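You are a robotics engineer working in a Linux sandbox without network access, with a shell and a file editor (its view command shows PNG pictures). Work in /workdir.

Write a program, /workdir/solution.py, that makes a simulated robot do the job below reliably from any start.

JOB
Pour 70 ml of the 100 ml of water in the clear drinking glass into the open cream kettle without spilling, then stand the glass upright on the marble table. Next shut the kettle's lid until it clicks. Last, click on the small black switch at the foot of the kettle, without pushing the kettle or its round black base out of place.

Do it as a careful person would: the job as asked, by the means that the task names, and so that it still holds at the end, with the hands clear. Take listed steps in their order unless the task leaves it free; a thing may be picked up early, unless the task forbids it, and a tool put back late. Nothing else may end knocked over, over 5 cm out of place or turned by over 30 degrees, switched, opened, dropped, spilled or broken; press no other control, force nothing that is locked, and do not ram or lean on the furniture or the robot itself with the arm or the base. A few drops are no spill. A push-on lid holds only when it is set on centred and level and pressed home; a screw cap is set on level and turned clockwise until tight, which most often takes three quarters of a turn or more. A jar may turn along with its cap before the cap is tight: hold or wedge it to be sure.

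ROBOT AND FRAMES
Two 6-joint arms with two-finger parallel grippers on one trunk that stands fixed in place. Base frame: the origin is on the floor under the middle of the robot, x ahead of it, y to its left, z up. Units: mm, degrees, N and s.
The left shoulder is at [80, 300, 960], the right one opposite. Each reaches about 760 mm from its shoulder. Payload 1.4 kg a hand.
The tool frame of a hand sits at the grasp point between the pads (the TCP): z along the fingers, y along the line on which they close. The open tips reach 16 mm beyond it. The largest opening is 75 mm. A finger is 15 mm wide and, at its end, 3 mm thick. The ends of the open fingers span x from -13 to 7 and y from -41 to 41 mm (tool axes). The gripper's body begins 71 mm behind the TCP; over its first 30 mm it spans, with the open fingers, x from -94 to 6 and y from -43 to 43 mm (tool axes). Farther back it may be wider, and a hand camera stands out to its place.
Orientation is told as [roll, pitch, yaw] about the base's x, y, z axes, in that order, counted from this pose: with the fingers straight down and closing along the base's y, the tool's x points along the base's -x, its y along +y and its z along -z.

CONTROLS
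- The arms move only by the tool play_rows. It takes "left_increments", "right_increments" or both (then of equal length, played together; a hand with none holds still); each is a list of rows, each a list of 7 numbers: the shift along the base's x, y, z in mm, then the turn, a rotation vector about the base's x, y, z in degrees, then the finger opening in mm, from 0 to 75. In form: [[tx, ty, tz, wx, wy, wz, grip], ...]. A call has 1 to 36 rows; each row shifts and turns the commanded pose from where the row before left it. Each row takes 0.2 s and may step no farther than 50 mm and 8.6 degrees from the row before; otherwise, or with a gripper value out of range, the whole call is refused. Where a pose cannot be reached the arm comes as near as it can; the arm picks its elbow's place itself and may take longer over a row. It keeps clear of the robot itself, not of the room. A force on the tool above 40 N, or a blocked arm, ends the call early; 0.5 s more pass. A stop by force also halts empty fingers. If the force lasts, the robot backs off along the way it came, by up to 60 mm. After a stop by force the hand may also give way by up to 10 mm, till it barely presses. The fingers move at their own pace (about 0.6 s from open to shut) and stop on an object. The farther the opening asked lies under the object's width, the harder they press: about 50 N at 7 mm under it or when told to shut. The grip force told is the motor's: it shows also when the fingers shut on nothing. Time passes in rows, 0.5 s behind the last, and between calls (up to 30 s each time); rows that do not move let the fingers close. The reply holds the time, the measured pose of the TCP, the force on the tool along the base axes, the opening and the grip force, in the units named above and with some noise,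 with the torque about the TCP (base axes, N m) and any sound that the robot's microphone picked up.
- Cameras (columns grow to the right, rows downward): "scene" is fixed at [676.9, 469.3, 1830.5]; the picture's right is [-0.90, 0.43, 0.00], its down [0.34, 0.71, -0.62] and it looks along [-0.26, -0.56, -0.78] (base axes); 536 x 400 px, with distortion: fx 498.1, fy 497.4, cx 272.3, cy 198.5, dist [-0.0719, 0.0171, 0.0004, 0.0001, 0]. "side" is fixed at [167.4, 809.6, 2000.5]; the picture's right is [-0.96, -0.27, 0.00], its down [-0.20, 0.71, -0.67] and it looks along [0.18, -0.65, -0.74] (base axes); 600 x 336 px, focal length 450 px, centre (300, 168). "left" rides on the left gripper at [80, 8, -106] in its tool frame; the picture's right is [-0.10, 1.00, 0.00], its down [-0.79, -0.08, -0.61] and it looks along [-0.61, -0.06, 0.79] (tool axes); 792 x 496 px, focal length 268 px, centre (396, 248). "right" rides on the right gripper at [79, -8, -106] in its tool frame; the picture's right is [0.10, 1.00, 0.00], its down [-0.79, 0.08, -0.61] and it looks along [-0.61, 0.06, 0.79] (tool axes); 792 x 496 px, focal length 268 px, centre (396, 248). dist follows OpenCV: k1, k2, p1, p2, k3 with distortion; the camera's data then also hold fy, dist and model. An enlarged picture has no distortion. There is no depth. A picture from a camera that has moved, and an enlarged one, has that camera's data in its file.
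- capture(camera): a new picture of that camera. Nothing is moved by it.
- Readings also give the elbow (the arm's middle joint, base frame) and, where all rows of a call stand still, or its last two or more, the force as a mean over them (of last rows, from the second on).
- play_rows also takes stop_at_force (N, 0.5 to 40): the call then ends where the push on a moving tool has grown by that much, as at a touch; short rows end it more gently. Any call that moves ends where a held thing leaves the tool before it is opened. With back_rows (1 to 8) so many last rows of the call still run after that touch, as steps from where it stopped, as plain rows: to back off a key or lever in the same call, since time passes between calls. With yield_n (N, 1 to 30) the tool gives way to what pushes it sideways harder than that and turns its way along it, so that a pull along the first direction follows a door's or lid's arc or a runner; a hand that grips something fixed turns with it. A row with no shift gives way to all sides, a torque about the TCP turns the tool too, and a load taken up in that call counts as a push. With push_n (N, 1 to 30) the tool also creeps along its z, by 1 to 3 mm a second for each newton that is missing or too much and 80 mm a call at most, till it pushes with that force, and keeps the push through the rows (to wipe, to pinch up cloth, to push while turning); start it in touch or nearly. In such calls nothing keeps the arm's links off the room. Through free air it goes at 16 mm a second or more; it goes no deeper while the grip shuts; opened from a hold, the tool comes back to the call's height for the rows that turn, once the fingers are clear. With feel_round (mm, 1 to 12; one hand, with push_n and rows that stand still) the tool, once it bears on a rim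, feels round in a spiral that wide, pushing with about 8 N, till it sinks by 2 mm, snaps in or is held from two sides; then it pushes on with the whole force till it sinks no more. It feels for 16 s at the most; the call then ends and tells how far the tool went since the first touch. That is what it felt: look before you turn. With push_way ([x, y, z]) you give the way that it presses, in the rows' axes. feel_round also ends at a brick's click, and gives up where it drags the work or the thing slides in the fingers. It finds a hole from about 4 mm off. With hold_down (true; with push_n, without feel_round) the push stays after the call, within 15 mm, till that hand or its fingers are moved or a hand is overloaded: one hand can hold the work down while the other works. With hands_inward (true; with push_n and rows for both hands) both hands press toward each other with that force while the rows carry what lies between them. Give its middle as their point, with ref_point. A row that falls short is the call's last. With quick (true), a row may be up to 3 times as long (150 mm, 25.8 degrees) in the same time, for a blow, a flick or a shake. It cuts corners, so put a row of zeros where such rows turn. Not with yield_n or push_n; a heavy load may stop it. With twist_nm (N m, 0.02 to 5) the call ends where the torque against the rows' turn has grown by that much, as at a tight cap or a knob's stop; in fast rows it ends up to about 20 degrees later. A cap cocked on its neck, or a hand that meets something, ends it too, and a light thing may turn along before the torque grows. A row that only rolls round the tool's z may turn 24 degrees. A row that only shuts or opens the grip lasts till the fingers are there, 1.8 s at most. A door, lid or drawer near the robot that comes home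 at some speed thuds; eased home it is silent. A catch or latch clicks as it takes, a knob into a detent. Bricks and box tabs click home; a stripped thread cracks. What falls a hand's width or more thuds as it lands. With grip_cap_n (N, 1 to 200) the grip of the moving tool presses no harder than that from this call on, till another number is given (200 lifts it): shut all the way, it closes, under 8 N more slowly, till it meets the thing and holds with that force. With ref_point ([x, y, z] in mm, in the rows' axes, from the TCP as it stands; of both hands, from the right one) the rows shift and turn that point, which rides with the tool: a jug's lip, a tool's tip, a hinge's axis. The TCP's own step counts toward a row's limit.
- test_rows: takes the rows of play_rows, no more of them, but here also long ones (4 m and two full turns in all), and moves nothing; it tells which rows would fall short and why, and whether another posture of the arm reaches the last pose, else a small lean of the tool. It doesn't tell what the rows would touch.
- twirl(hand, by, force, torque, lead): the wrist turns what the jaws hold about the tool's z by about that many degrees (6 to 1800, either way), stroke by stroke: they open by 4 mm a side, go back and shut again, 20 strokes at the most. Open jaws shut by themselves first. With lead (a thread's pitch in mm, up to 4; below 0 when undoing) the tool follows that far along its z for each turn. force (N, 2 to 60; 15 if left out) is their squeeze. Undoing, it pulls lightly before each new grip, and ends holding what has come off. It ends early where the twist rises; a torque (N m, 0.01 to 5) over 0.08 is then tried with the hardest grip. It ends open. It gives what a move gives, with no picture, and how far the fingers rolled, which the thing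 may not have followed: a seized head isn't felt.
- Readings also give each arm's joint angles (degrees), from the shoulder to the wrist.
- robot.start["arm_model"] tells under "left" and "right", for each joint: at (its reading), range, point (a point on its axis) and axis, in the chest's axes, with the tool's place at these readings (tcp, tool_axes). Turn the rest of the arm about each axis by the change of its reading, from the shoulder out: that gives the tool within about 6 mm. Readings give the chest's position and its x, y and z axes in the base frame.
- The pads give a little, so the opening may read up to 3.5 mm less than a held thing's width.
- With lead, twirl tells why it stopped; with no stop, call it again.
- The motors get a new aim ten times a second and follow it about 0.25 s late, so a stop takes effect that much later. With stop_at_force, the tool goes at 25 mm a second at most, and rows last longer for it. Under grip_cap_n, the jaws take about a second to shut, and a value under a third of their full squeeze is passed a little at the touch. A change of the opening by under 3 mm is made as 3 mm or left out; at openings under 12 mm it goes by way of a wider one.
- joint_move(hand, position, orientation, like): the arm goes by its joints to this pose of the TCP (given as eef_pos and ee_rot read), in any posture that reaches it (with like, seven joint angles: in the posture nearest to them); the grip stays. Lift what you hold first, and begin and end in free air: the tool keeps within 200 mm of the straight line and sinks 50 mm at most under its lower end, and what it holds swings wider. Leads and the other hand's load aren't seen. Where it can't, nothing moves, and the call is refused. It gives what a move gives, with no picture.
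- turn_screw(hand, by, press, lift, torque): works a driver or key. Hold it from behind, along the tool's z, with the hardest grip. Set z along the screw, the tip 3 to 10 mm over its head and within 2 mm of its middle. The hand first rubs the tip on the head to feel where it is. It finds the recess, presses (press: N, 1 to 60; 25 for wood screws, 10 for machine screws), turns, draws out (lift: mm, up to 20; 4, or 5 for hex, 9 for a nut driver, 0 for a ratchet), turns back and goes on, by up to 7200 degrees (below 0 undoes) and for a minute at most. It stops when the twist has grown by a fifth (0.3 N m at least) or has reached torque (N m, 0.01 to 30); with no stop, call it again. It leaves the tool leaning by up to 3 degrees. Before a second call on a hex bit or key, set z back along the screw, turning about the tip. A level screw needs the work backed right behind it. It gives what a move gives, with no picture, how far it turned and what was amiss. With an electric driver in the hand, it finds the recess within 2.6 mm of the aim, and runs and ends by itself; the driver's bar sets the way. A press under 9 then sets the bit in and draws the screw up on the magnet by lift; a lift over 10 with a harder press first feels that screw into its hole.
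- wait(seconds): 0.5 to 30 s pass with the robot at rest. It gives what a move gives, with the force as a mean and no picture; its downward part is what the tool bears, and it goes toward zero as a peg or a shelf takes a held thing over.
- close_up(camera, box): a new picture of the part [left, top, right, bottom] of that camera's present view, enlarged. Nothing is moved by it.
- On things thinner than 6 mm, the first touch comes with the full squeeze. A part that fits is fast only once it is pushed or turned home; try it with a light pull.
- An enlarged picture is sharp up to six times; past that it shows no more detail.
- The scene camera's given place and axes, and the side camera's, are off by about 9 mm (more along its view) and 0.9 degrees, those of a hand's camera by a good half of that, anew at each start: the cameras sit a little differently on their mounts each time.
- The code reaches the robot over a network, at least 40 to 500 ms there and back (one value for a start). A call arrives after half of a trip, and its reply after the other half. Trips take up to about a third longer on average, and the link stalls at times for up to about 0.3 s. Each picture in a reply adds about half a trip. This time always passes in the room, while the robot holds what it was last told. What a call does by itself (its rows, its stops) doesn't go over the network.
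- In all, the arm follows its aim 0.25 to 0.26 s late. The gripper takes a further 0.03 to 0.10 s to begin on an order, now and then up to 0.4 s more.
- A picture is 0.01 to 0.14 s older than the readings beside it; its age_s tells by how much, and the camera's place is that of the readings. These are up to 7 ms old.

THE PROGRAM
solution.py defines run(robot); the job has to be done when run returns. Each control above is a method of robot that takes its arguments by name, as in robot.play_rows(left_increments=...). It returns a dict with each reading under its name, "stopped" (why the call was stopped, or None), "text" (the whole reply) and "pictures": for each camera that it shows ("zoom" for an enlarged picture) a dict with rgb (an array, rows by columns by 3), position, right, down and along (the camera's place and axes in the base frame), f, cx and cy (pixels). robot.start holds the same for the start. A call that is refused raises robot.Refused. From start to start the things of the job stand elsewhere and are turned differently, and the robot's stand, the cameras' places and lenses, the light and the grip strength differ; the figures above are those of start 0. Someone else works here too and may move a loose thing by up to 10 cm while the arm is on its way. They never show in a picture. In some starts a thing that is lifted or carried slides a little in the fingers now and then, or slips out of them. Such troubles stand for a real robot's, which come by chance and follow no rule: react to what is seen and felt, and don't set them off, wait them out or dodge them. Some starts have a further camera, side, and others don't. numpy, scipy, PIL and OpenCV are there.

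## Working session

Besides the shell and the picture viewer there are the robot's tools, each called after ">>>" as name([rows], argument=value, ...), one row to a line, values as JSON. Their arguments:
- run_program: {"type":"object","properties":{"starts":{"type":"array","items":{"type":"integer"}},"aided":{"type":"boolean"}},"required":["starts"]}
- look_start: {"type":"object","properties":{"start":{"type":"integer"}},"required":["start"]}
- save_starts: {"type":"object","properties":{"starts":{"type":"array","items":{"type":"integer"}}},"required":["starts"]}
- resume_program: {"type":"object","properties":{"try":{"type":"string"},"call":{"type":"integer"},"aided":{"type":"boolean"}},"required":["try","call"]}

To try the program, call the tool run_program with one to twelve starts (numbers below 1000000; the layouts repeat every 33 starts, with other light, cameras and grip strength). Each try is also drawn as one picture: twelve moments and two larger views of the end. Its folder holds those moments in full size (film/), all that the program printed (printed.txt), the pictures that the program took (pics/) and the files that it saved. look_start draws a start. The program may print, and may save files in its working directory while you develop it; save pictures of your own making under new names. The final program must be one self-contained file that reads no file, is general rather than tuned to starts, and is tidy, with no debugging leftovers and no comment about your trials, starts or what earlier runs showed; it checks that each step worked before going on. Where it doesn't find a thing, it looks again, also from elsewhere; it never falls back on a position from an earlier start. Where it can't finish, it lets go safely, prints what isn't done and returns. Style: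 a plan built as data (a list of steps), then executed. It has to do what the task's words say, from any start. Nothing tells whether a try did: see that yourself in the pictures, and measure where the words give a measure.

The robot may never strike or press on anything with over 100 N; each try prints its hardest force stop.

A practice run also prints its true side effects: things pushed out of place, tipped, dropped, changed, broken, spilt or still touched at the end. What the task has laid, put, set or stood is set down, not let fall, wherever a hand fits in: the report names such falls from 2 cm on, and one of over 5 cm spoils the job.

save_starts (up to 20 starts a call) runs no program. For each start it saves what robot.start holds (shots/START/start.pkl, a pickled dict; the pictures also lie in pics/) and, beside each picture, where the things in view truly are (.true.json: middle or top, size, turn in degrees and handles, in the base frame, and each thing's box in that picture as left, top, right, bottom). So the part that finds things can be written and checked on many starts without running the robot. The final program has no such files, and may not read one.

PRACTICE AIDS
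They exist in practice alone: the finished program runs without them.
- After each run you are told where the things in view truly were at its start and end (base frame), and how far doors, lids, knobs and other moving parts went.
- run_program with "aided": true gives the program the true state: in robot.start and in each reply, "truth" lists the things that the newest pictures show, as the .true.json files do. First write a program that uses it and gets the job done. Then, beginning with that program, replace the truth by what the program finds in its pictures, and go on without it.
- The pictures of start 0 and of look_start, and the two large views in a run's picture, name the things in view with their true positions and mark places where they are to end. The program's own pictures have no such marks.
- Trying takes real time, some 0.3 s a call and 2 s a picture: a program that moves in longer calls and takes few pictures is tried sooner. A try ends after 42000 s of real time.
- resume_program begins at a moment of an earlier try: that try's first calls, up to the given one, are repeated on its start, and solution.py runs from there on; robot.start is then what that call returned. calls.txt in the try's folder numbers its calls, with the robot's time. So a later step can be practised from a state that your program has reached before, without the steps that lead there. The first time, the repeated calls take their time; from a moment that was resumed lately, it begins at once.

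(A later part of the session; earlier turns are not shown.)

```bash
cd /workdir/runs/003_start0; ls . pics film; head -c 2500 printed.txt; echo; grep -n "^\['" printed.txt | head -3; grep -n "f':" printed.txt | head -1; grep -n -E "^GO|out of reach" printed.txt; cat calls.txt | cut -c1-150
```

```text
.:
calls.txt
film
film.png
pics
printed.txt
solution.py

film:
00_0s.png
01_0s.png
02_7s.png
03_7s.png
04_7s.png
05_13s.png
06_13s.png
07_15s.png
08_15s.png
09_15s.png
10_15s.png
11_15s.png

pics:
000_left.json
000_left.png
000_right.json
000_right.png
000_scene.json
000_scene.png
000_side.json
000_side.png
001_zoom.json
001_zoom.png
002_zoom.json
002_zoom.png
003_zoom.json
003_zoom.png
004_zoom.json
004_zoom.png
005_zoom.json
005_zoom.png
006_zoom.json
006_zoom.png
009_left.json
009_left.png
012_left.json
012_left.png
013_side.json
013_side.png
015_left.json
015_left.png
019_right.json
019_right.png
021_right.json
021_right.png
022_scene.json
022_scene.png
023_zoom.json
023_zoom.png
[{"name": "table glass", "centre": [514.0, 115.0, 905.0], "size": [60.0, 57.0, 90.0], "yaw": -112.0, "tilt": 0, "foot_top_z": [860.0, 950.0]}, {"name": "kettle", "centre": [580.0, -63.0, 974.0], "size": [219.0, 156.0, 196.0], "yaw": -90.0, "tilt": 0, "foot_top_z": [876.0, 1072.0], "handles": [[580.0, -157.0, 989.0]]}, {"name": "marble table", "top": [850.0, 200.0, 860.0], "size": [1540.0, 790.0], "yaw": 90.0}, {"name": "kettle lid", "centre": [581.0, -85.0, 1132.0], "handles": [[580.0, -106.0, 1152.0]], "moves": "turns", "axis": [1.0, 0.0, 0.0], "pivot": [580.0, -94.0, 1075.0], "now": 82.0, "shut_open": [0.0, 82.0]}, {"name": "kettle switch", "centre": [483.0, -87.0, 898.0], "handles": [[479.0, -90.0, 902.0]], "moves": "turns", "axis": [0.5, -0.87, 0.0], "pivot": [517.0, -68.0, 898.0], "now":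 0.0, "shut_open": [0.0, 14.0]}, {"name": "kettle base", "centre": [580.0, -32.0, 871.0], "size": [179.0, 179.0, 23.0], "yaw": -90.0, "tilt": 0, "foot_top_z": [860.0, 883.0]}, {"name": "toaster lever", "centre": [571.0, -400.0, 986.0], "handles": [[452.0, -400.0, 1023.0]], "moves": "slides", "axis": [0.0, 0.0, -1.0], "now": -0.0, "shut_open": [0.0, 76.0]}, {"name": "sandwich press plate", "centre": [613.0, 320.0, 953.0], "handles": [[453.0, 320.0, 945.0]], "moves": "turns", "axis": [0.0, 1.0, 0.0], "pivot": [754.0, 320.0, 931.0], "now": -0.0, "shut_open": [0.0, 100.0]}, {"name": "toaster", "centre": [602.0, -400.0, 955.0], "size": [170.0, 270.0, 190.0], "yaw": -90.0, "tilt": 0, "foot_top_z": [860.0, 1050.0]}, {"name": "sandwich press", "centre": [636.0, 320.0, 894.0], "size": [300.0, 263.0, 67.0], "yaw": -90.0, "tilt": 0, "foot_top_z": [860.0, 927.0]}]
['Refused', 'start']
{'position': array([ 676.9,  469.3, 1830.5]), 'right': array([-0.9042,  0.4271,  0.    ]), 'down': array([ 0.3351,  0.7095, -0.6199]), 'along': array([-0.2648, -0.5605, -0.7847]), 'f': 2763.2, 'cx': 280.8, 'cy': -571.2, 'age_s': 0.015, 'rgb': (396, 536, 3)}
{'position': array([ 676.9,  469.3, 1830.5]), 'right': array([-0.9042,  0.4271,  0.    ]), 'down': array([ 0.3351,  0.7095, -0.6199]), 'along': array([-0.2648, -0.5605, -0.7847]), 'f': 1079.8, 'cx': 416.0, 'cy': 66.7, 'age_s': 0.015, 'rgb': (396, 536, 3)}
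{'position': array([ 676.9,  469.3, 1830.5]), 'right': array([-0.9042,  0.4271,  0.    ]), 'down': array([ 0.3351,  0.7095, -0.6199]), 'along': array([-0.2648, -0.5605, -0.7847]), 'f': 2799.8, 'cx': 444.5, 'cy': -115.4, 'age_s': 0.015, 'rgb': (396, 536, 3)}
{'position': array([ 167.4,  809.6, 200
2:['Refused', 'start']
3:{'position': array([ 676.9,  469.3, 1830.5]), 'right': array([-0.9042,  0.4271,  0.    ]), 'down': array([ 0.3351,  0.7095, -0.6199]), 'along': array([-0.2648, -0.5605, -0.7847]), 'f': 2763.2, 'cx': 280.8, 'cy': -571.2, 'age_s': 0.015, 'rgb': (396, 536, 3)}
10:GO left [ 307.  300. 1100.] [] clock: 2.4
19:left hand out of reach, approached as far as the arm can: row 6 (row 6: joint 4 at its end (1 is at the shoulder); short by 11.0 mm and 0.0 degrees)
31:GO left [ 400.  200. 1150.] [] clock: 4.5
53:GO left [ 404.  160. 1035.] [] clock: 6.6
75:GO left [444. 143. 970.] [] clock: 8.4
97:GO right [ 307. -300. 1100.] [] clock: 10.2
114:right hand out of reach, approached as far as the arm can: row 6 (row 6: joint 4 at its end (1 is at the shoulder); short by 10.0 mm and 0.0 degrees)
118:GO right [ 400. -200. 1050.] [] clock: 12.8
140:GO right [ 420. -130.  960.] [] clock: 14.8
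1 0.1 s close_up
2 0.2 s close_up
3 0.3 s close_up
4 0.4 s close_up
5 0.5 s close_up
6 0.6 s close_up
7 2.4 s play_rows
8 4.5 s play_rows
9 4.6 s capture
10 6.6 s play_rows
11 6.7 s capture
12 6.8 s capture
13 8.4 s play_rows
14 8.4 s capture
15 10.2 s play_rows
16 12.8 s play_rows
17 12.9 s capture
18 14.8 s play_rows
19 14.8 s capture
20 14.9 s capture
21 15.0 s close_up
```

View /workdir/runs/003_start0/film.png

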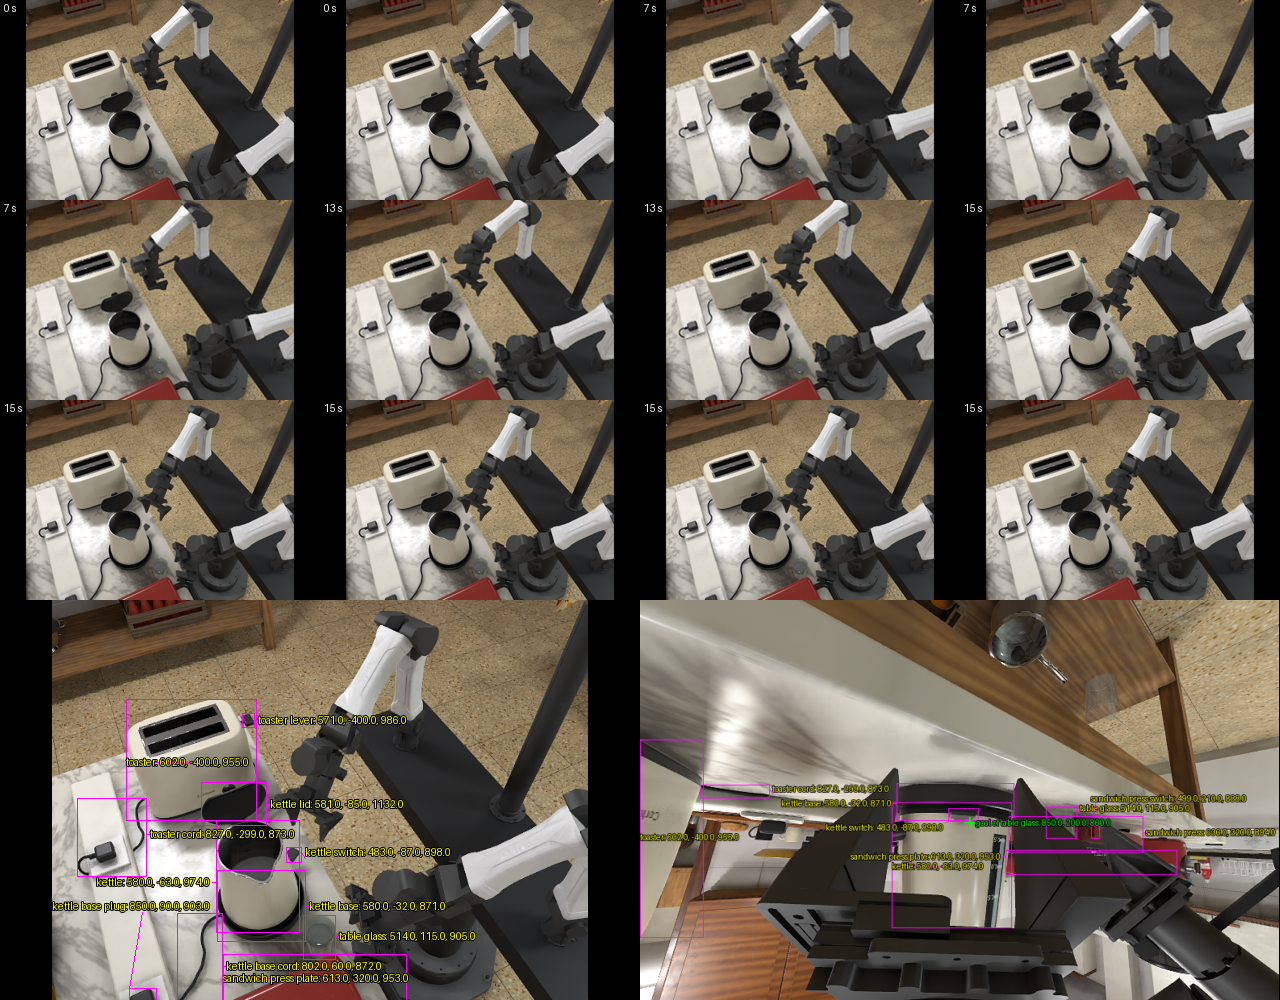

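```bash
cd /workdir/dev; cat > mont.py <<'E'
import sys,cv2,numpy as np
# usage: mont.py out cols width files...   (file may end in :r to turn by 180)
out,cols,w=sys.argv[1],int(sys.argv[2]),int(sys.argv[3]); ims=[]
for f in sys.argv[4:]:
    r=f.endswith(':r'); f=f[:-2] if r else f
    im=cv2.imread(f)
    if r: im=im[::-1,::-1].copy()
    im=cv2.resize(im,(w,int(w*im.shape[0]/im.shape[1])),interpolation=cv2.INTER_AREA if w<im.shape[1] else cv2.INTER_CUBIC)
    cv2.putText(im,'/'.join(f.split('/')[-3:]).replace('/pics','')[-34:-4],(3,14),0,0.45,(0,255,255),1); ims.append(im)
h=max(i.shape[0] for i in ims); ims=[cv2.copyMakeBorder(i,0,h-i.shape[0],0,0,0) for i in ims]
while len(ims)%cols: ims.append(np.zeros_like(ims[0]))
cv2.imwrite(out,np.vstack([np.hstack(ims[i:i+cols]) for i in range(0,len(ims),cols)]))
E
P=../runs/003_start0/pics; python3 mont.py /tmp/v/a.png 3 536 $P/00[1-6]_zoom.png; python3 mont.py /tmp/v/b.png 2 792 $P/009_left.png:r $P/012_left.png:r $P/015_left.png:r $P/019_right.png:r; grep -A8 "^GO left" ../runs/003_start0/printed.txt | grep -E "left_eef|left_ee_rot|GO"
```

```text
GO left [ 307.  300. 1100.] [] clock: 2.4
left_eef_pos: [303.8, 301.0, 1034.7]
left_ee_rot: [0.3, -0.4, -0.2]
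GO left [ 400.  200. 1150.] [] clock: 4.5
left_eef_pos: [397.5, 202.0, 1088.2]
left_ee_rot: [0.3, -20.2, -29.5]
GO left [ 404.  160. 1035.] [] clock: 6.6
left_eef_pos: [405.0, 159.4, 970.2]
left_ee_rot: [0.3, -45.0, -22.4]
GO left [444. 143. 970.] [] clock: 8.4
left_eef_pos: [445.9, 142.6, 912.2]
left_ee_rot: [0.4, -50.8, -22.5]
```

View /tmp/v/a.png

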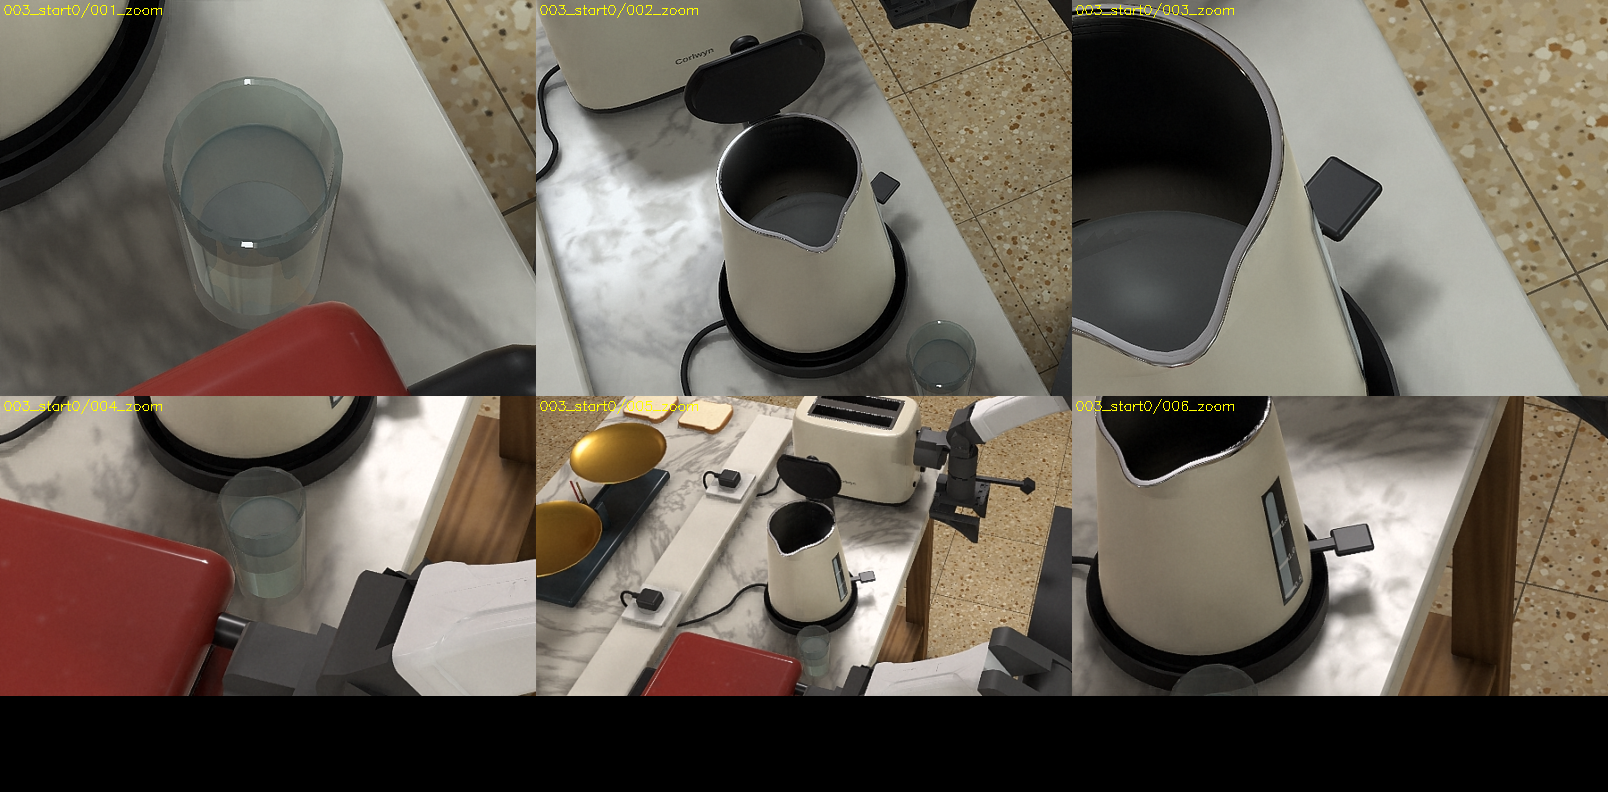

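View /tmp/v/b.png

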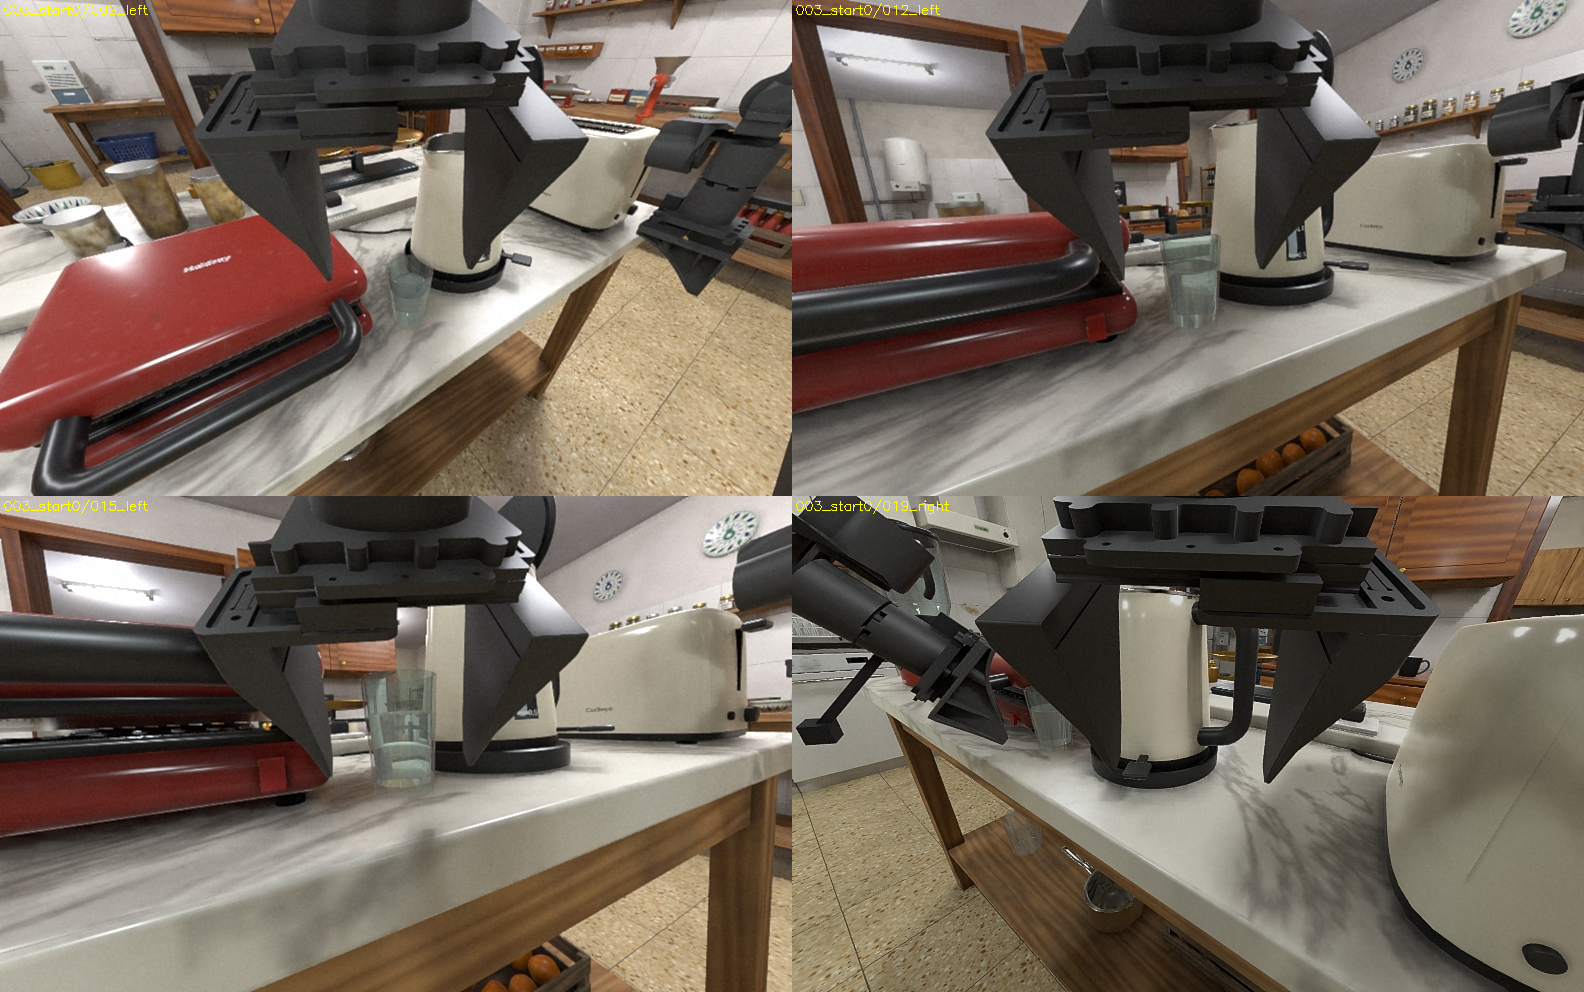

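```bash
cd /workdir/dev; cat > xbase.py <<'E'
import numpy as np, pickle, json
from scipy.spatial.transform import Rotation as Rot
np.set_printoptions(precision=1,suppress=True,linewidth=160)
R0=np.diag([-1.,1,-1])
def rot_from_rpy(rpy): return Rot.from_euler('xyz',rpy,degrees=True).as_matrix()@R0
def rv(v): return Rot.from_rotvec(np.radians(v)).as_matrix()
def lg(R): return np.degrees(Rot.from_matrix(R).as_rotvec())
def tool(az,down,roll=0): return rv([0,0,az])@rv([0,-(90-down),0])@R0@rv([0,0,roll])
def proj(c,p):
    d=np.array(p)-c['position']; z=d@c['along']; return c['cx']+c['f']*(d@c['right'])/z,c['cy']+c['f']*(d@c['down'])/z
class X:
    def __init__(s,robot):
        s.r=robot; st=s.last=robot.start; s.T={}
        s.cur={h:[np.array(st[h+'_eef_pos']),rot_from_rpy(st[h+'_ee_rot'])] for h in('left','right')}
        s.grip={h:st[h+'_opening'] for h in s.cur}; s.note(st); s.cams=dict(st['pictures'])
    def note(s,r):
        s.last=r
        for t in r.get('truth',[]) or []: s.T[t['name']]=t
        return r
    def pose(s,h): return np.array(s.last[h+'_eef_pos']),rot_from_rpy(s.last[h+'_ee_rot'])
    def path(s,h,poses,grip=None,still=2,**kw):
        if grip is not None: s.grip[h]=grip
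        rows=[];p0,Q=s.cur[h]
        for p,R in poses:
            rows.append([*(p-p0),*lg(R@Q.T),s.grip[h]]); p0,Q=p,R
        rows+=[[0]*6+[s.grip[h]]]*still
        s.cur[h]=[p0,Q]
        for i in range(0,len(rows),36):
            r=s.note(s.r.play_rows(**{h+'_increments':[[float(v) for v in x] for x in rows[i:i+36]]},**kw))
            ex=[l for l in r['text'].split('\n') if not l.startswith(('left_','right_','chest','clock','left joints','right joints'))]
            if r['stopped'] or 'out of reach' in r['text']:
                s.cur[h]=list(s.pose(h)); break
        p,R=s.pose(h)
        print('t',r['clock'],h,'cmd',p0,'err',p-p0,lg(R@Q.T),'F',r[h+'_wrist_force'],r.get(h+'_mean force'),'open',r[h+'_opening'],r[h+'_grasp_force'],r['stopped'],ex)
        return r
    def go(s,h,p,R=None,grip=None,v=30,w=6,**kw):
        p=np.array(p,float);p0,Q=s.cur[h];R=Q if R is None else R
        d=p-p0;o=lg(R@Q.T);n=int(max(np.linalg.norm(d)/v,np.linalg.norm(o)/w))+1
        return s.path(h,[(p0+d*i/n,rv(o*i/n)@Q) for i in range(1,n+1)],grip,**kw)
    def cap(s,c):
        r=s.note(s.r.capture(camera=c)); s.cams[c]=r['pictures'][c]; return s.cams[c]
    def camnow(s,c):
        if c not in('left','right'): return s.cams[c]
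        st=s.r.start; c0=st['pictures'][c]; p0,Q=np.array(st[c+'_eef_pos']),rot_from_rpy(st[c+'_ee_rot']); p,R=s.pose(c); M=R@Q.T
        return dict(c0,position=p+M@(c0['position']-p0),right=M@c0['right'],down=M@c0['down'],along=M@c0['along'])
    def zoom(s,c,p,half):
        cam=s.camnow(c); u,v=proj(cam,p); H,W=cam['rgb'].shape[:2]
        hv=min(half*cam['f']/((np.array(p)-cam['position'])@cam['along']),H/2-1); hu=hv*W/H
        u=np.clip(u,hu,W-hu);v=np.clip(v,hv,H-hv)
        r=s.note(s.r.close_up(camera=c,box=[int(u-hu),int(v-hv),int(u+hu),int(v+hv)])); return r['pictures']['zoom']
E
cat > x2.py <<'E'
def run(robot):
    x=X(robot); g=np.array(x.T['table glass']['centre']);k=np.array(x.T['kettle base']['centre'])*[1,1,0]
    x.go('left',[330,250,1000],tool(0,60))
    for i in range(3): x.go('left',[330,250,1000])
    x.go('left',[330,250,1050]);x.go('left',[330,250,1000]);x.go('left',[330,250,950]);x.go('left',[330,250,1000])
    for i in range(4): x.go('left',[330,250,1002+2*i])
    x.go('left',[400,60,1100],tool(0,0))
    x.go('right',[300,-250,1000],tool(0,60))
    x.go('right',[330,-120,1060],tool(85,40))
    x.cap('right'); x.zoom('right',[340,60,1110],130)
    x.zoom('scene',[340,60,1110],130); x.zoom('side',[340,60,1110],130)
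    x.go('right',[300,-250,1000],tool(0,60))
    x.go('left',g+[-130,0,120],tool(0,45))
    x.cap('left'); x.zoom('left',g,80); x.zoom('left',k+[0,0,950],160)
    x.go('left',g+[-70,0,50],tool(0,35))
    x.cap('left'); x.zoom('left',g,70)
    x.go('left',g+[0,0,8],v=15)
    x.cap('left'); x.zoom('left',g,70)
    x.zoom('scene',g,100)
    x.go('left',g+[0,0,8],grip=0,still=5)
    x.cap('left'); x.zoom('left',g,70); print(x.T['table glass'])
    x.go('left',g+[0,0,100],v=15)
    x.cap('left'); x.zoom('left',g+[0,0,92],70); print(x.T['table glass'])
    x.zoom('side',g+[0,0,92],100)
    x.go('right',[380,-100,1000],tool(60,40))
    x.cap('right');x.zoom('right',g+[-20,0,100],100)
E
cat xbase.py x2.py > ../solution.py
```

```text
(no output)
```

>>> run_program(starts=[0], aided=true)

```text
start 0: the program crashed; ended at 25 s after 16 calls; force stops 0; side effects: none; picture: runs/004_start0/film.png
truly, at the start (base frame, mm): table glass middle [514.0, 115.0, 905.0], turned -112.0 degrees; kettle middle [580.0, -63.0, 974.0], turned -90.0 degrees; marble table top [850.0, 200.0, 860.0], turned 90.0 degrees; kettle lid middle [581.0, -85.0, 1132.0], turned to 82.0 degrees (shut 0.0, open 82.0); kettle switch middle [483.0, -87.0, 898.0], turned to 0.0 degrees (shut 0.0, open 14.0); kettle base middle [580.0, -32.0, 871.0], turned -90.0 degrees; toaster lever middle [571.0, -400.0, 986.0], slid to -0.0 (shut 0.0, open 76.0); sandwich press plate middle [613.0, 320.0, 953.0], turned to -0.0 degrees (shut 0.0, open 100.0); toaster middle [602.0, -400.0, 955.0], turned -90.0 degrees; sandwich press middle [636.0, 320.0, 894.0], turned -90.0 degrees
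truly, at the end (base frame, mm): table glass middle [514.0, 115.0, 905.0], turned -112.0 degrees; kettle middle [580.0, -63.0, 974.0], turned -90.0 degrees; marble table top [850.0, 200.0, 860.0], turned 90.0 degrees; kettle lid middle [581.0, -85.0, 1132.0], turned to 82.0 degrees (shut 0.0, open 82.0); kettle switch middle [483.0, -87.0, 898.0], turned to 0.0 degrees (shut 0.0, open 14.0); kettle base middle [580.0, -32.0, 871.0], turned -90.0 degrees; sandwich press switch middle [499.0, 210.0, 888.0], turned to -7.0 degrees (shut -7.0, open 7.0); sandwich press plate middle [613.0, 320.0, 953.0], turned to -0.0 degrees (shut 0.0, open 100.0); toaster lever middle [571.0, -400.0, 986.0], slid to -0.0 (shut 0.0, open 76.0); sandwich press middle [636.0, 320.0, 894.0], turned -90.0 degrees; toaster middle [602.0, -400.0, 955.0], turned -90.0 degrees
truly, parts that move: kettle lid turns from 0 (shut) to 82 (open) degrees: 82 at the start, 82 to 82 on the way, 82 at the end; kettle switch turns from 0 (shut) to 14 (open) degrees: 0 at the start, 0 to 0 on the way, 0 at the end; toaster lever slides from 0 (shut) to 76 (open) mm: -0 at the start, -0 to -0 on the way, -0 at the end; sandwich press plate turns from 0 (shut) to 100 (open) degrees: -0 at the start, -0 to -0 on the way, -0 at the end; sandwich press switch turns from -7 (shut) to 7 (open) degrees: -7 at the start, -7 to -7 on the way, -7 at the end
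0 0.0 None []
t 6.9 left cmd [ 330.  250. 1050.] err [-4.1 -1.3 -3.2] [-0.2 -0.2 -0. ] F [-2.6, 1.8, -3.0] [-2.8, 1.63, -3.59] open 75.0 0.1 None []
t 8.2 left cmd [ 330.  250. 1000.] err [-0.9  0.   0.3] [-0.   0.3  0.3] F [2.7, -1.8, 1.3] [3.34, -1.9, 2.32] open 75.0 0.1 None []
t 9.6 left cmd [330. 250. 950.] err [ 1.4 -0.9  2.7] [-0.3 -0.5  0.2] F [-0.2, -0.3, 1.8] [-0.23, -0.53, 1.95] open 75.0 0.2 None []
t 11.0 left cmd [ 330.  250. 1000.] err [ 1.3 -1.7 -3. ] [-0.1  0.1  0.1] F [-1.8, 1.0, -2.2] [-2.32, 1.07, -2.32] open 75.0 0.1 None []
t 12.2 left cmd [ 330.  250. 1002.] err [ 0.7 -1.1 -3.7] [-0.1  0.2  0.2] F [-1.8, 0.2, -2.6] [-0.93, 0.65, -2.8] open 75.0 0.0 None []
t 13.3 left cmd [ 330.  250. 1004.] err [ 0.3 -1.  -4.2] [-0.   0.3  0.2] F [-0.7, -0.4, -1.2] [-0.82, 0.1, -3.02] open 75.0 0.0 None []
t 14.5 left cmd [ 330.  250. 1006.] err [ 0.  -1.  -3.4] [-0.   0.3  0.1] F [-0.2, 0.3, -2.4] [-0.58, 0.38, -2.31] open 75.0 0.1 None []
t 15.7 left cmd [ 330.  250. 1008.] err [ 0.6 -1.2 -2. ] [-0.1  0.1  0.2] F [-0.9, -0.1, -2.2] [-1.2, 0.57, -2.85] open 75.0 0.1 None []
t 18.7 left cmd [ 400.   60. 1100.] err [-1.3  0.   3.5] [-0.4 -0.1 -0. ] F [-0.3, 1.2, 1.7] [0.47, 0.53, 1.53] open 75.0 0.0 None []
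t 20.7 right cmd [ 300. -250. 1000.] err [ 0.5 -1.4  1.1] [0.3 0.2 0.3] F [1.9, -1.0, 0.7] [0.88, -1.43, 0.04] open 75.0 0.1 None []
t 24.6 right cmd [ 330. -120. 1060.] err [-0.9 -1.  -2.3] [-0.3  0.  -0.9] F [-2.8, -0.3, -2.4] [-3.5, 0.09, -3.06] open 75.0 0.1 None []
Traceback (most recent call last):
  File "solution.py", line 60, in run
    x.cap('right'); x.zoom('right',[340,60,1110],130)
                    ~~~~~~^^^^^^^^^^^^^^^^^^^^^^^^^^^
  File "solution.py", line 47, in zoom
    cam=s.camnow(c); u,v=proj(cam,p); H,W=cam['rgb'].shape[:2]
  File "solution.py", line 44, in camnow
    st=s.r.start; c0=st['pictures'][c]; p0,Q=np.array(st[c+'_eef_pos']),rot_from_rpy(st[c+'_ee_rot']); p,R=s.pose(c); M=R@Q.T
                                                                                                           ~~~~~~^^^
  File "solution.py", line 20, in pose
    def pose(s,h): return np.array(s.last[h+'_eef_pos']),rot_from_rpy(s.last[h+'_ee_rot'])
                                   ~~~~~~^^^^^^^^^^^^^^
KeyError: 'right_eef_pos'
```

```bash
cd /workdir/dev; sed -i "s/        s.last=r$/        if 'left_eef_pos' in r: s.last=r/" xbase.py; sed -i "s/^R0=np.diag/import builtins\ndef print(*a):\n    with open('log.txt','a') as f: builtins.print(*a,file=f)\nR0=np.diag/" xbase.py; sed -i '/range(3)/d;/1050\])/d;/range(4)/d' x2.py; cat xbase.py x2.py > ../solution.py
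```

```text
(no output)
```

>>> run_program(starts=[0], aided=true)

```text
start 0: the program ran to its end; ended at 31 s after 30 calls; force stops 0; side effects: table glass is still touched; picture: runs/005_start0/film.png
truly, at the start (base frame, mm): table glass middle [514.0, 115.0, 905.0], turned -112.0 degrees; kettle middle [580.0, -63.0, 974.0], turned -90.0 degrees; marble table top [850.0, 200.0, 860.0], turned 90.0 degrees; kettle lid middle [581.0, -85.0, 1132.0], turned to 82.0 degrees (shut 0.0, open 82.0); kettle switch middle [483.0, -87.0, 898.0], turned to 0.0 degrees (shut 0.0, open 14.0); kettle base middle [580.0, -32.0, 871.0], turned -90.0 degrees; toaster lever middle [571.0, -400.0, 986.0], slid to -0.0 (shut 0.0, open 76.0); sandwich press plate middle [613.0, 320.0, 953.0], turned to -0.0 degrees (shut 0.0, open 100.0); toaster middle [602.0, -400.0, 955.0], turned -90.0 degrees; sandwich press middle [636.0, 320.0, 894.0], turned -90.0 degrees
truly, at the end (base frame, mm): table glass middle [517.0, 122.0, 965.0], turned -109.0 degrees; kettle middle [580.0, -63.0, 974.0], turned -90.0 degrees; marble table top [850.0, 200.0, 860.0], turned 90.0 degrees; kettle lid middle [581.0, -85.0, 1132.0], turned to 82.0 degrees (shut 0.0, open 82.0); kettle switch middle [483.0, -87.0, 898.0], turned to 0.0 degrees (shut 0.0, open 14.0); kettle base middle [580.0, -32.0, 871.0], turned -90.0 degrees; sandwich press switch middle [499.0, 210.0, 888.0], turned to -7.0 degrees (shut -7.0, open 7.0); sandwich press plate middle [613.0, 320.0, 953.0], turned to -0.0 degrees (shut 0.0, open 100.0); sandwich press middle [636.0, 320.0, 894.0], turned -90.0 degrees; kettle base cord middle [802.0, 60.0, 872.0]; toaster lever middle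 [571.0, -400.0, 986.0], slid to -0.0 (shut 0.0, open 76.0); kettle base plug middle [850.0, 90.0, 903.0], turned 90.0 degrees; toaster middle [602.0, -400.0, 955.0], turned -90.0 degrees
truly, parts that move: kettle lid turns from 0 (shut) to 82 (open) degrees: 82 at the start, 82 to 82 on the way, 82 at the end; kettle switch turns from 0 (shut) to 14 (open) degrees: 0 at the start, 0 to 0 on the way, 0 at the end; toaster lever slides from 0 (shut) to 76 (open) mm: -0 at the start, -0 to -0 on the way, -0 at the end; sandwich press plate turns from 0 (shut) to 100 (open) degrees: -0 at the start, -0 to -0 on the way, -0 at the end; sandwich press switch turns from -7 (shut) to 7 (open) degrees: -7 at the start, -7 to -7 on the way, -7 at the end
```

```bash
cd /workdir/runs/005_start0; cat log.txt | cut -c1-260; ls pics/*.png | tr '\n' ' '; P=pics; python3 ../../dev/mont.py /tmp/v/a.png 2 792 $(ls pics/*.png | sed -n '5,6p' | sed 's/$/:r/') $(ls pics/*.png | sed -n '7,8p')
```

```text
t 2.0 left cmd [ 330.  250. 1000.] err [-4.3  0.3 -5.8] [ 0.2  1.3 -0. ] F [0.4, 0.6, -0.9] [0.6, 0.8, -1.48] open 75.0 0.1 None []
t 5.0 left cmd [ 400.   60. 1100.] err [-0.7 -0.6  2. ] [-0.4 -0.  -0. ] F [-0.4, 1.5, 1.8] [-0.06, 1.62, 1.4] open 75.0 0.1 None []
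t 7.0 right cmd [ 300. -250. 1000.] err [-1.2  0.  -2.4] [-0.   0.5  0.3] F [1.2, -1.3, -0.8] [0.78, -1.36, -1.21] open 75.0 0.0 None []
t 10.9 right cmd [ 330. -120. 1060.] err [-0.9 -1.9 -0.9] [-0.4  0.  -0.6] F [-3.4, -1.2, -2.6] [-4.01, -0.73, -3.75] open 75.0 0.0 None []
t 15.3 right cmd [ 300. -250. 1000.] err [1.1 2.2 3.6] [ 0.4 -0.9  0.8] F [-0.3, 0.8, 0.6] [-0.46, 0.94, 1.39] open 75.0 0.0 None []
t 17.9 left cmd [ 384.  115. 1025.] err [0.4 1.1 0.7] [-0.  -0.6 -0.1] F [-2.4, 1.3, -2.1] [-3.23, 2.51, -2.79] open 75.0 0.1 None []
t 19.9 left cmd [444. 115. 955.] err [-1.5 -2.5  5.3] [-0.5 -0.4 -0.4] F [-0.4, -1.4, 2.2] [-0.54, -1.23, 1.75] open 75.0 0.0 None []
t 22.3 left cmd [514. 115. 913.] err [-14.4   1.2   4.1] [1.2 1.3 0.9] F [-17.9, 2.2, 5.3] [-19.13, 3.12, 4.25] open 74.8 0.0 None []
t 24.6 left cmd [514. 115. 913.] err [-1.1  1.2  3.6] [-0.1 -0.   0.3] F [-4.9, 2.0, 1.5] [-7.1, 2.28, 2.22] open 53.5 50.3 None []
{'name': 'table glass', 'centre': [526.0, 120.0, 905.0], 'size': [60.0, 57.0, 90.0], 'yaw': -109.0, 'tilt': 0, 'foot_top_z': [860.0, 950.0]}
t 27.2 left cmd [ 514.  115. 1005.] err [ -9.1   3.1 -26.4] [ 1.6  4.  -0.4] F [0.0, 0.2, -5.0] [0.51, -0.4, -5.25] open 53.5 49.8 None []
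{'name': 'table glass', 'centre': [517.0, 122.0, 965.0], 'size': [60.0, 57.0, 90.0], 'yaw': -109.0, 'tilt': 4, 'foot_top_z': [918.0, 1012.0]}
t 30.7 right cmd [ 380. -100. 1000.] err [-1.  -3.8 -1.2] [-0.5  0.5 -0.5] F [-2.9, -1.5, -0.8] [-3.93, -2.03, -2.02] open 75.0 0.0 None []
pics/000_left.png pics/000_right.png pics/000_scene.png pics/000_side.png pics/006_right.png pics/007_zoom.png pics/008_zoom.png pics/009_zoom.png pics/013_left.png pics/014_zoom.png pics/015_zoom.png pics/017_left.png pics/018_zoom.png pics/021_left.png pics/022_zoom.png pics/023_zoom.png pics/025_left.png pics/026_zoom.png pics/028_left.png pics/029_zoom.png pics/031_zoom.png pics/033_right.png pics/034_zoom.png 
```

View /tmp/v/a.png

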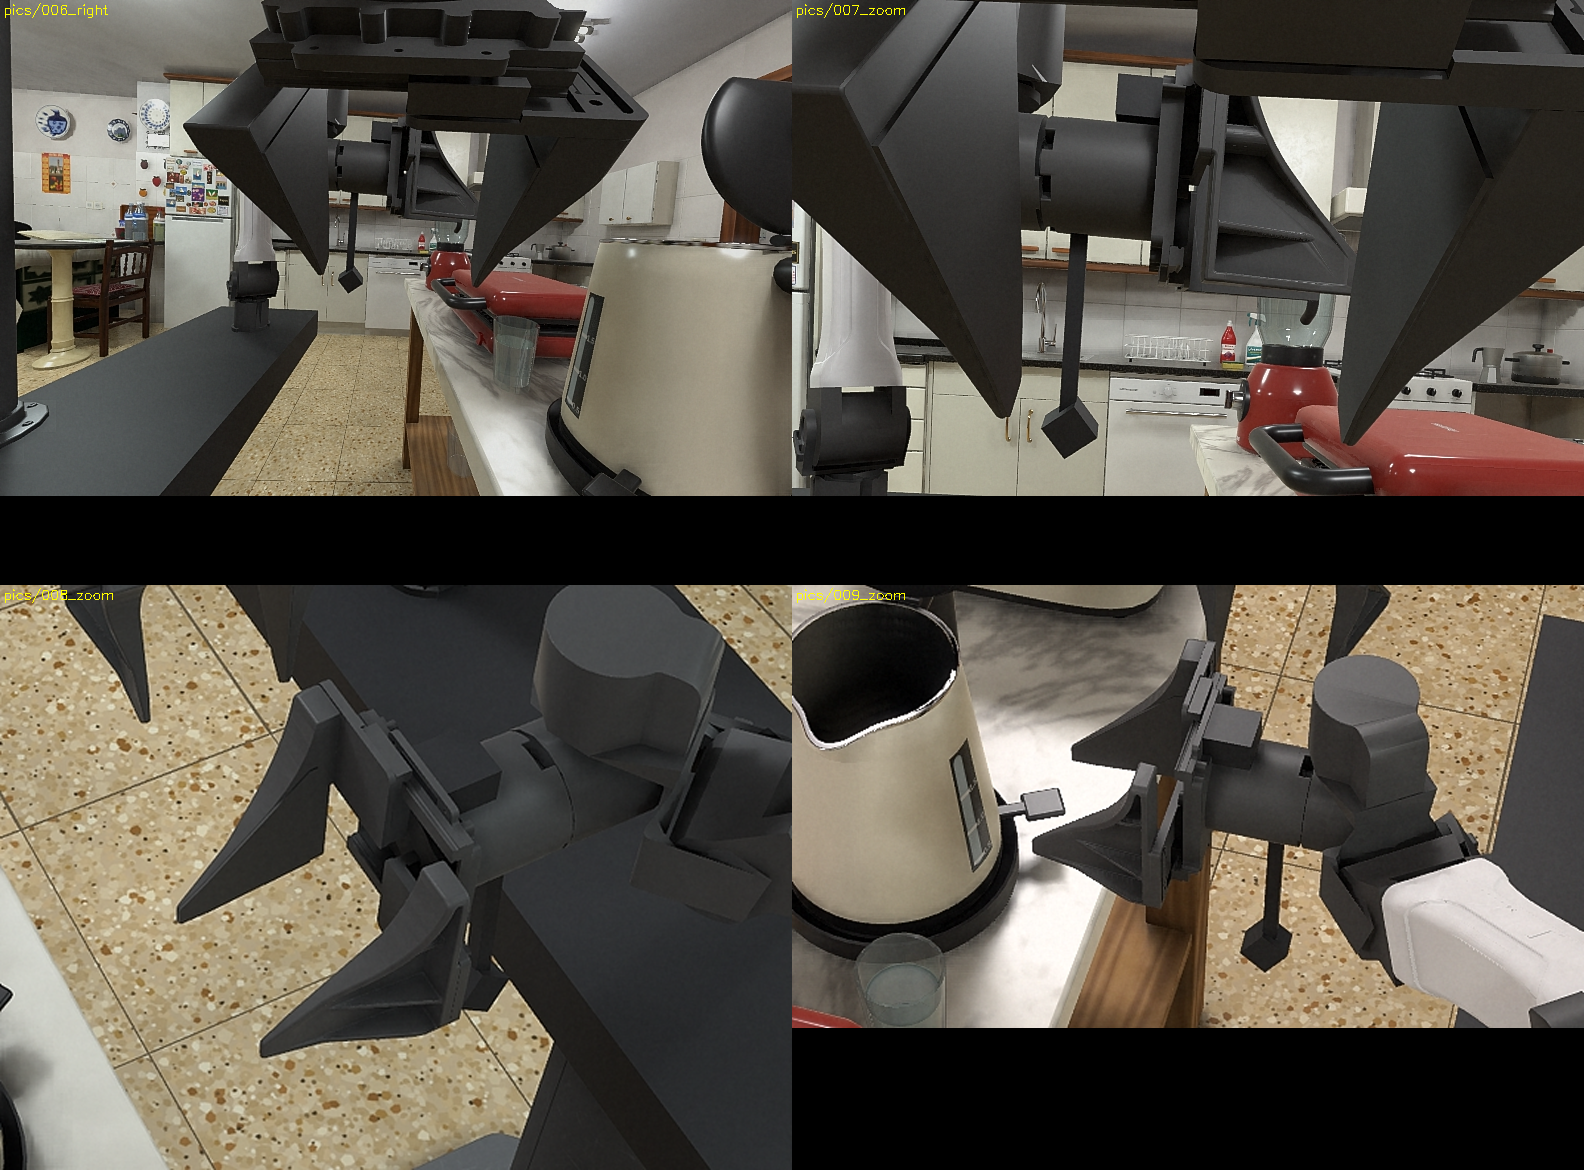

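```bash
cd /workdir/runs/005_start0; P=pics; python3 ../../dev/mont.py /tmp/v/a.png 2 792 $P/014_zoom.png:r $P/018_zoom.png:r $P/021_left.png:r $P/023_zoom.png $P/029_zoom.png:r $P/034_zoom.png:r
```

```text
(no output)
```

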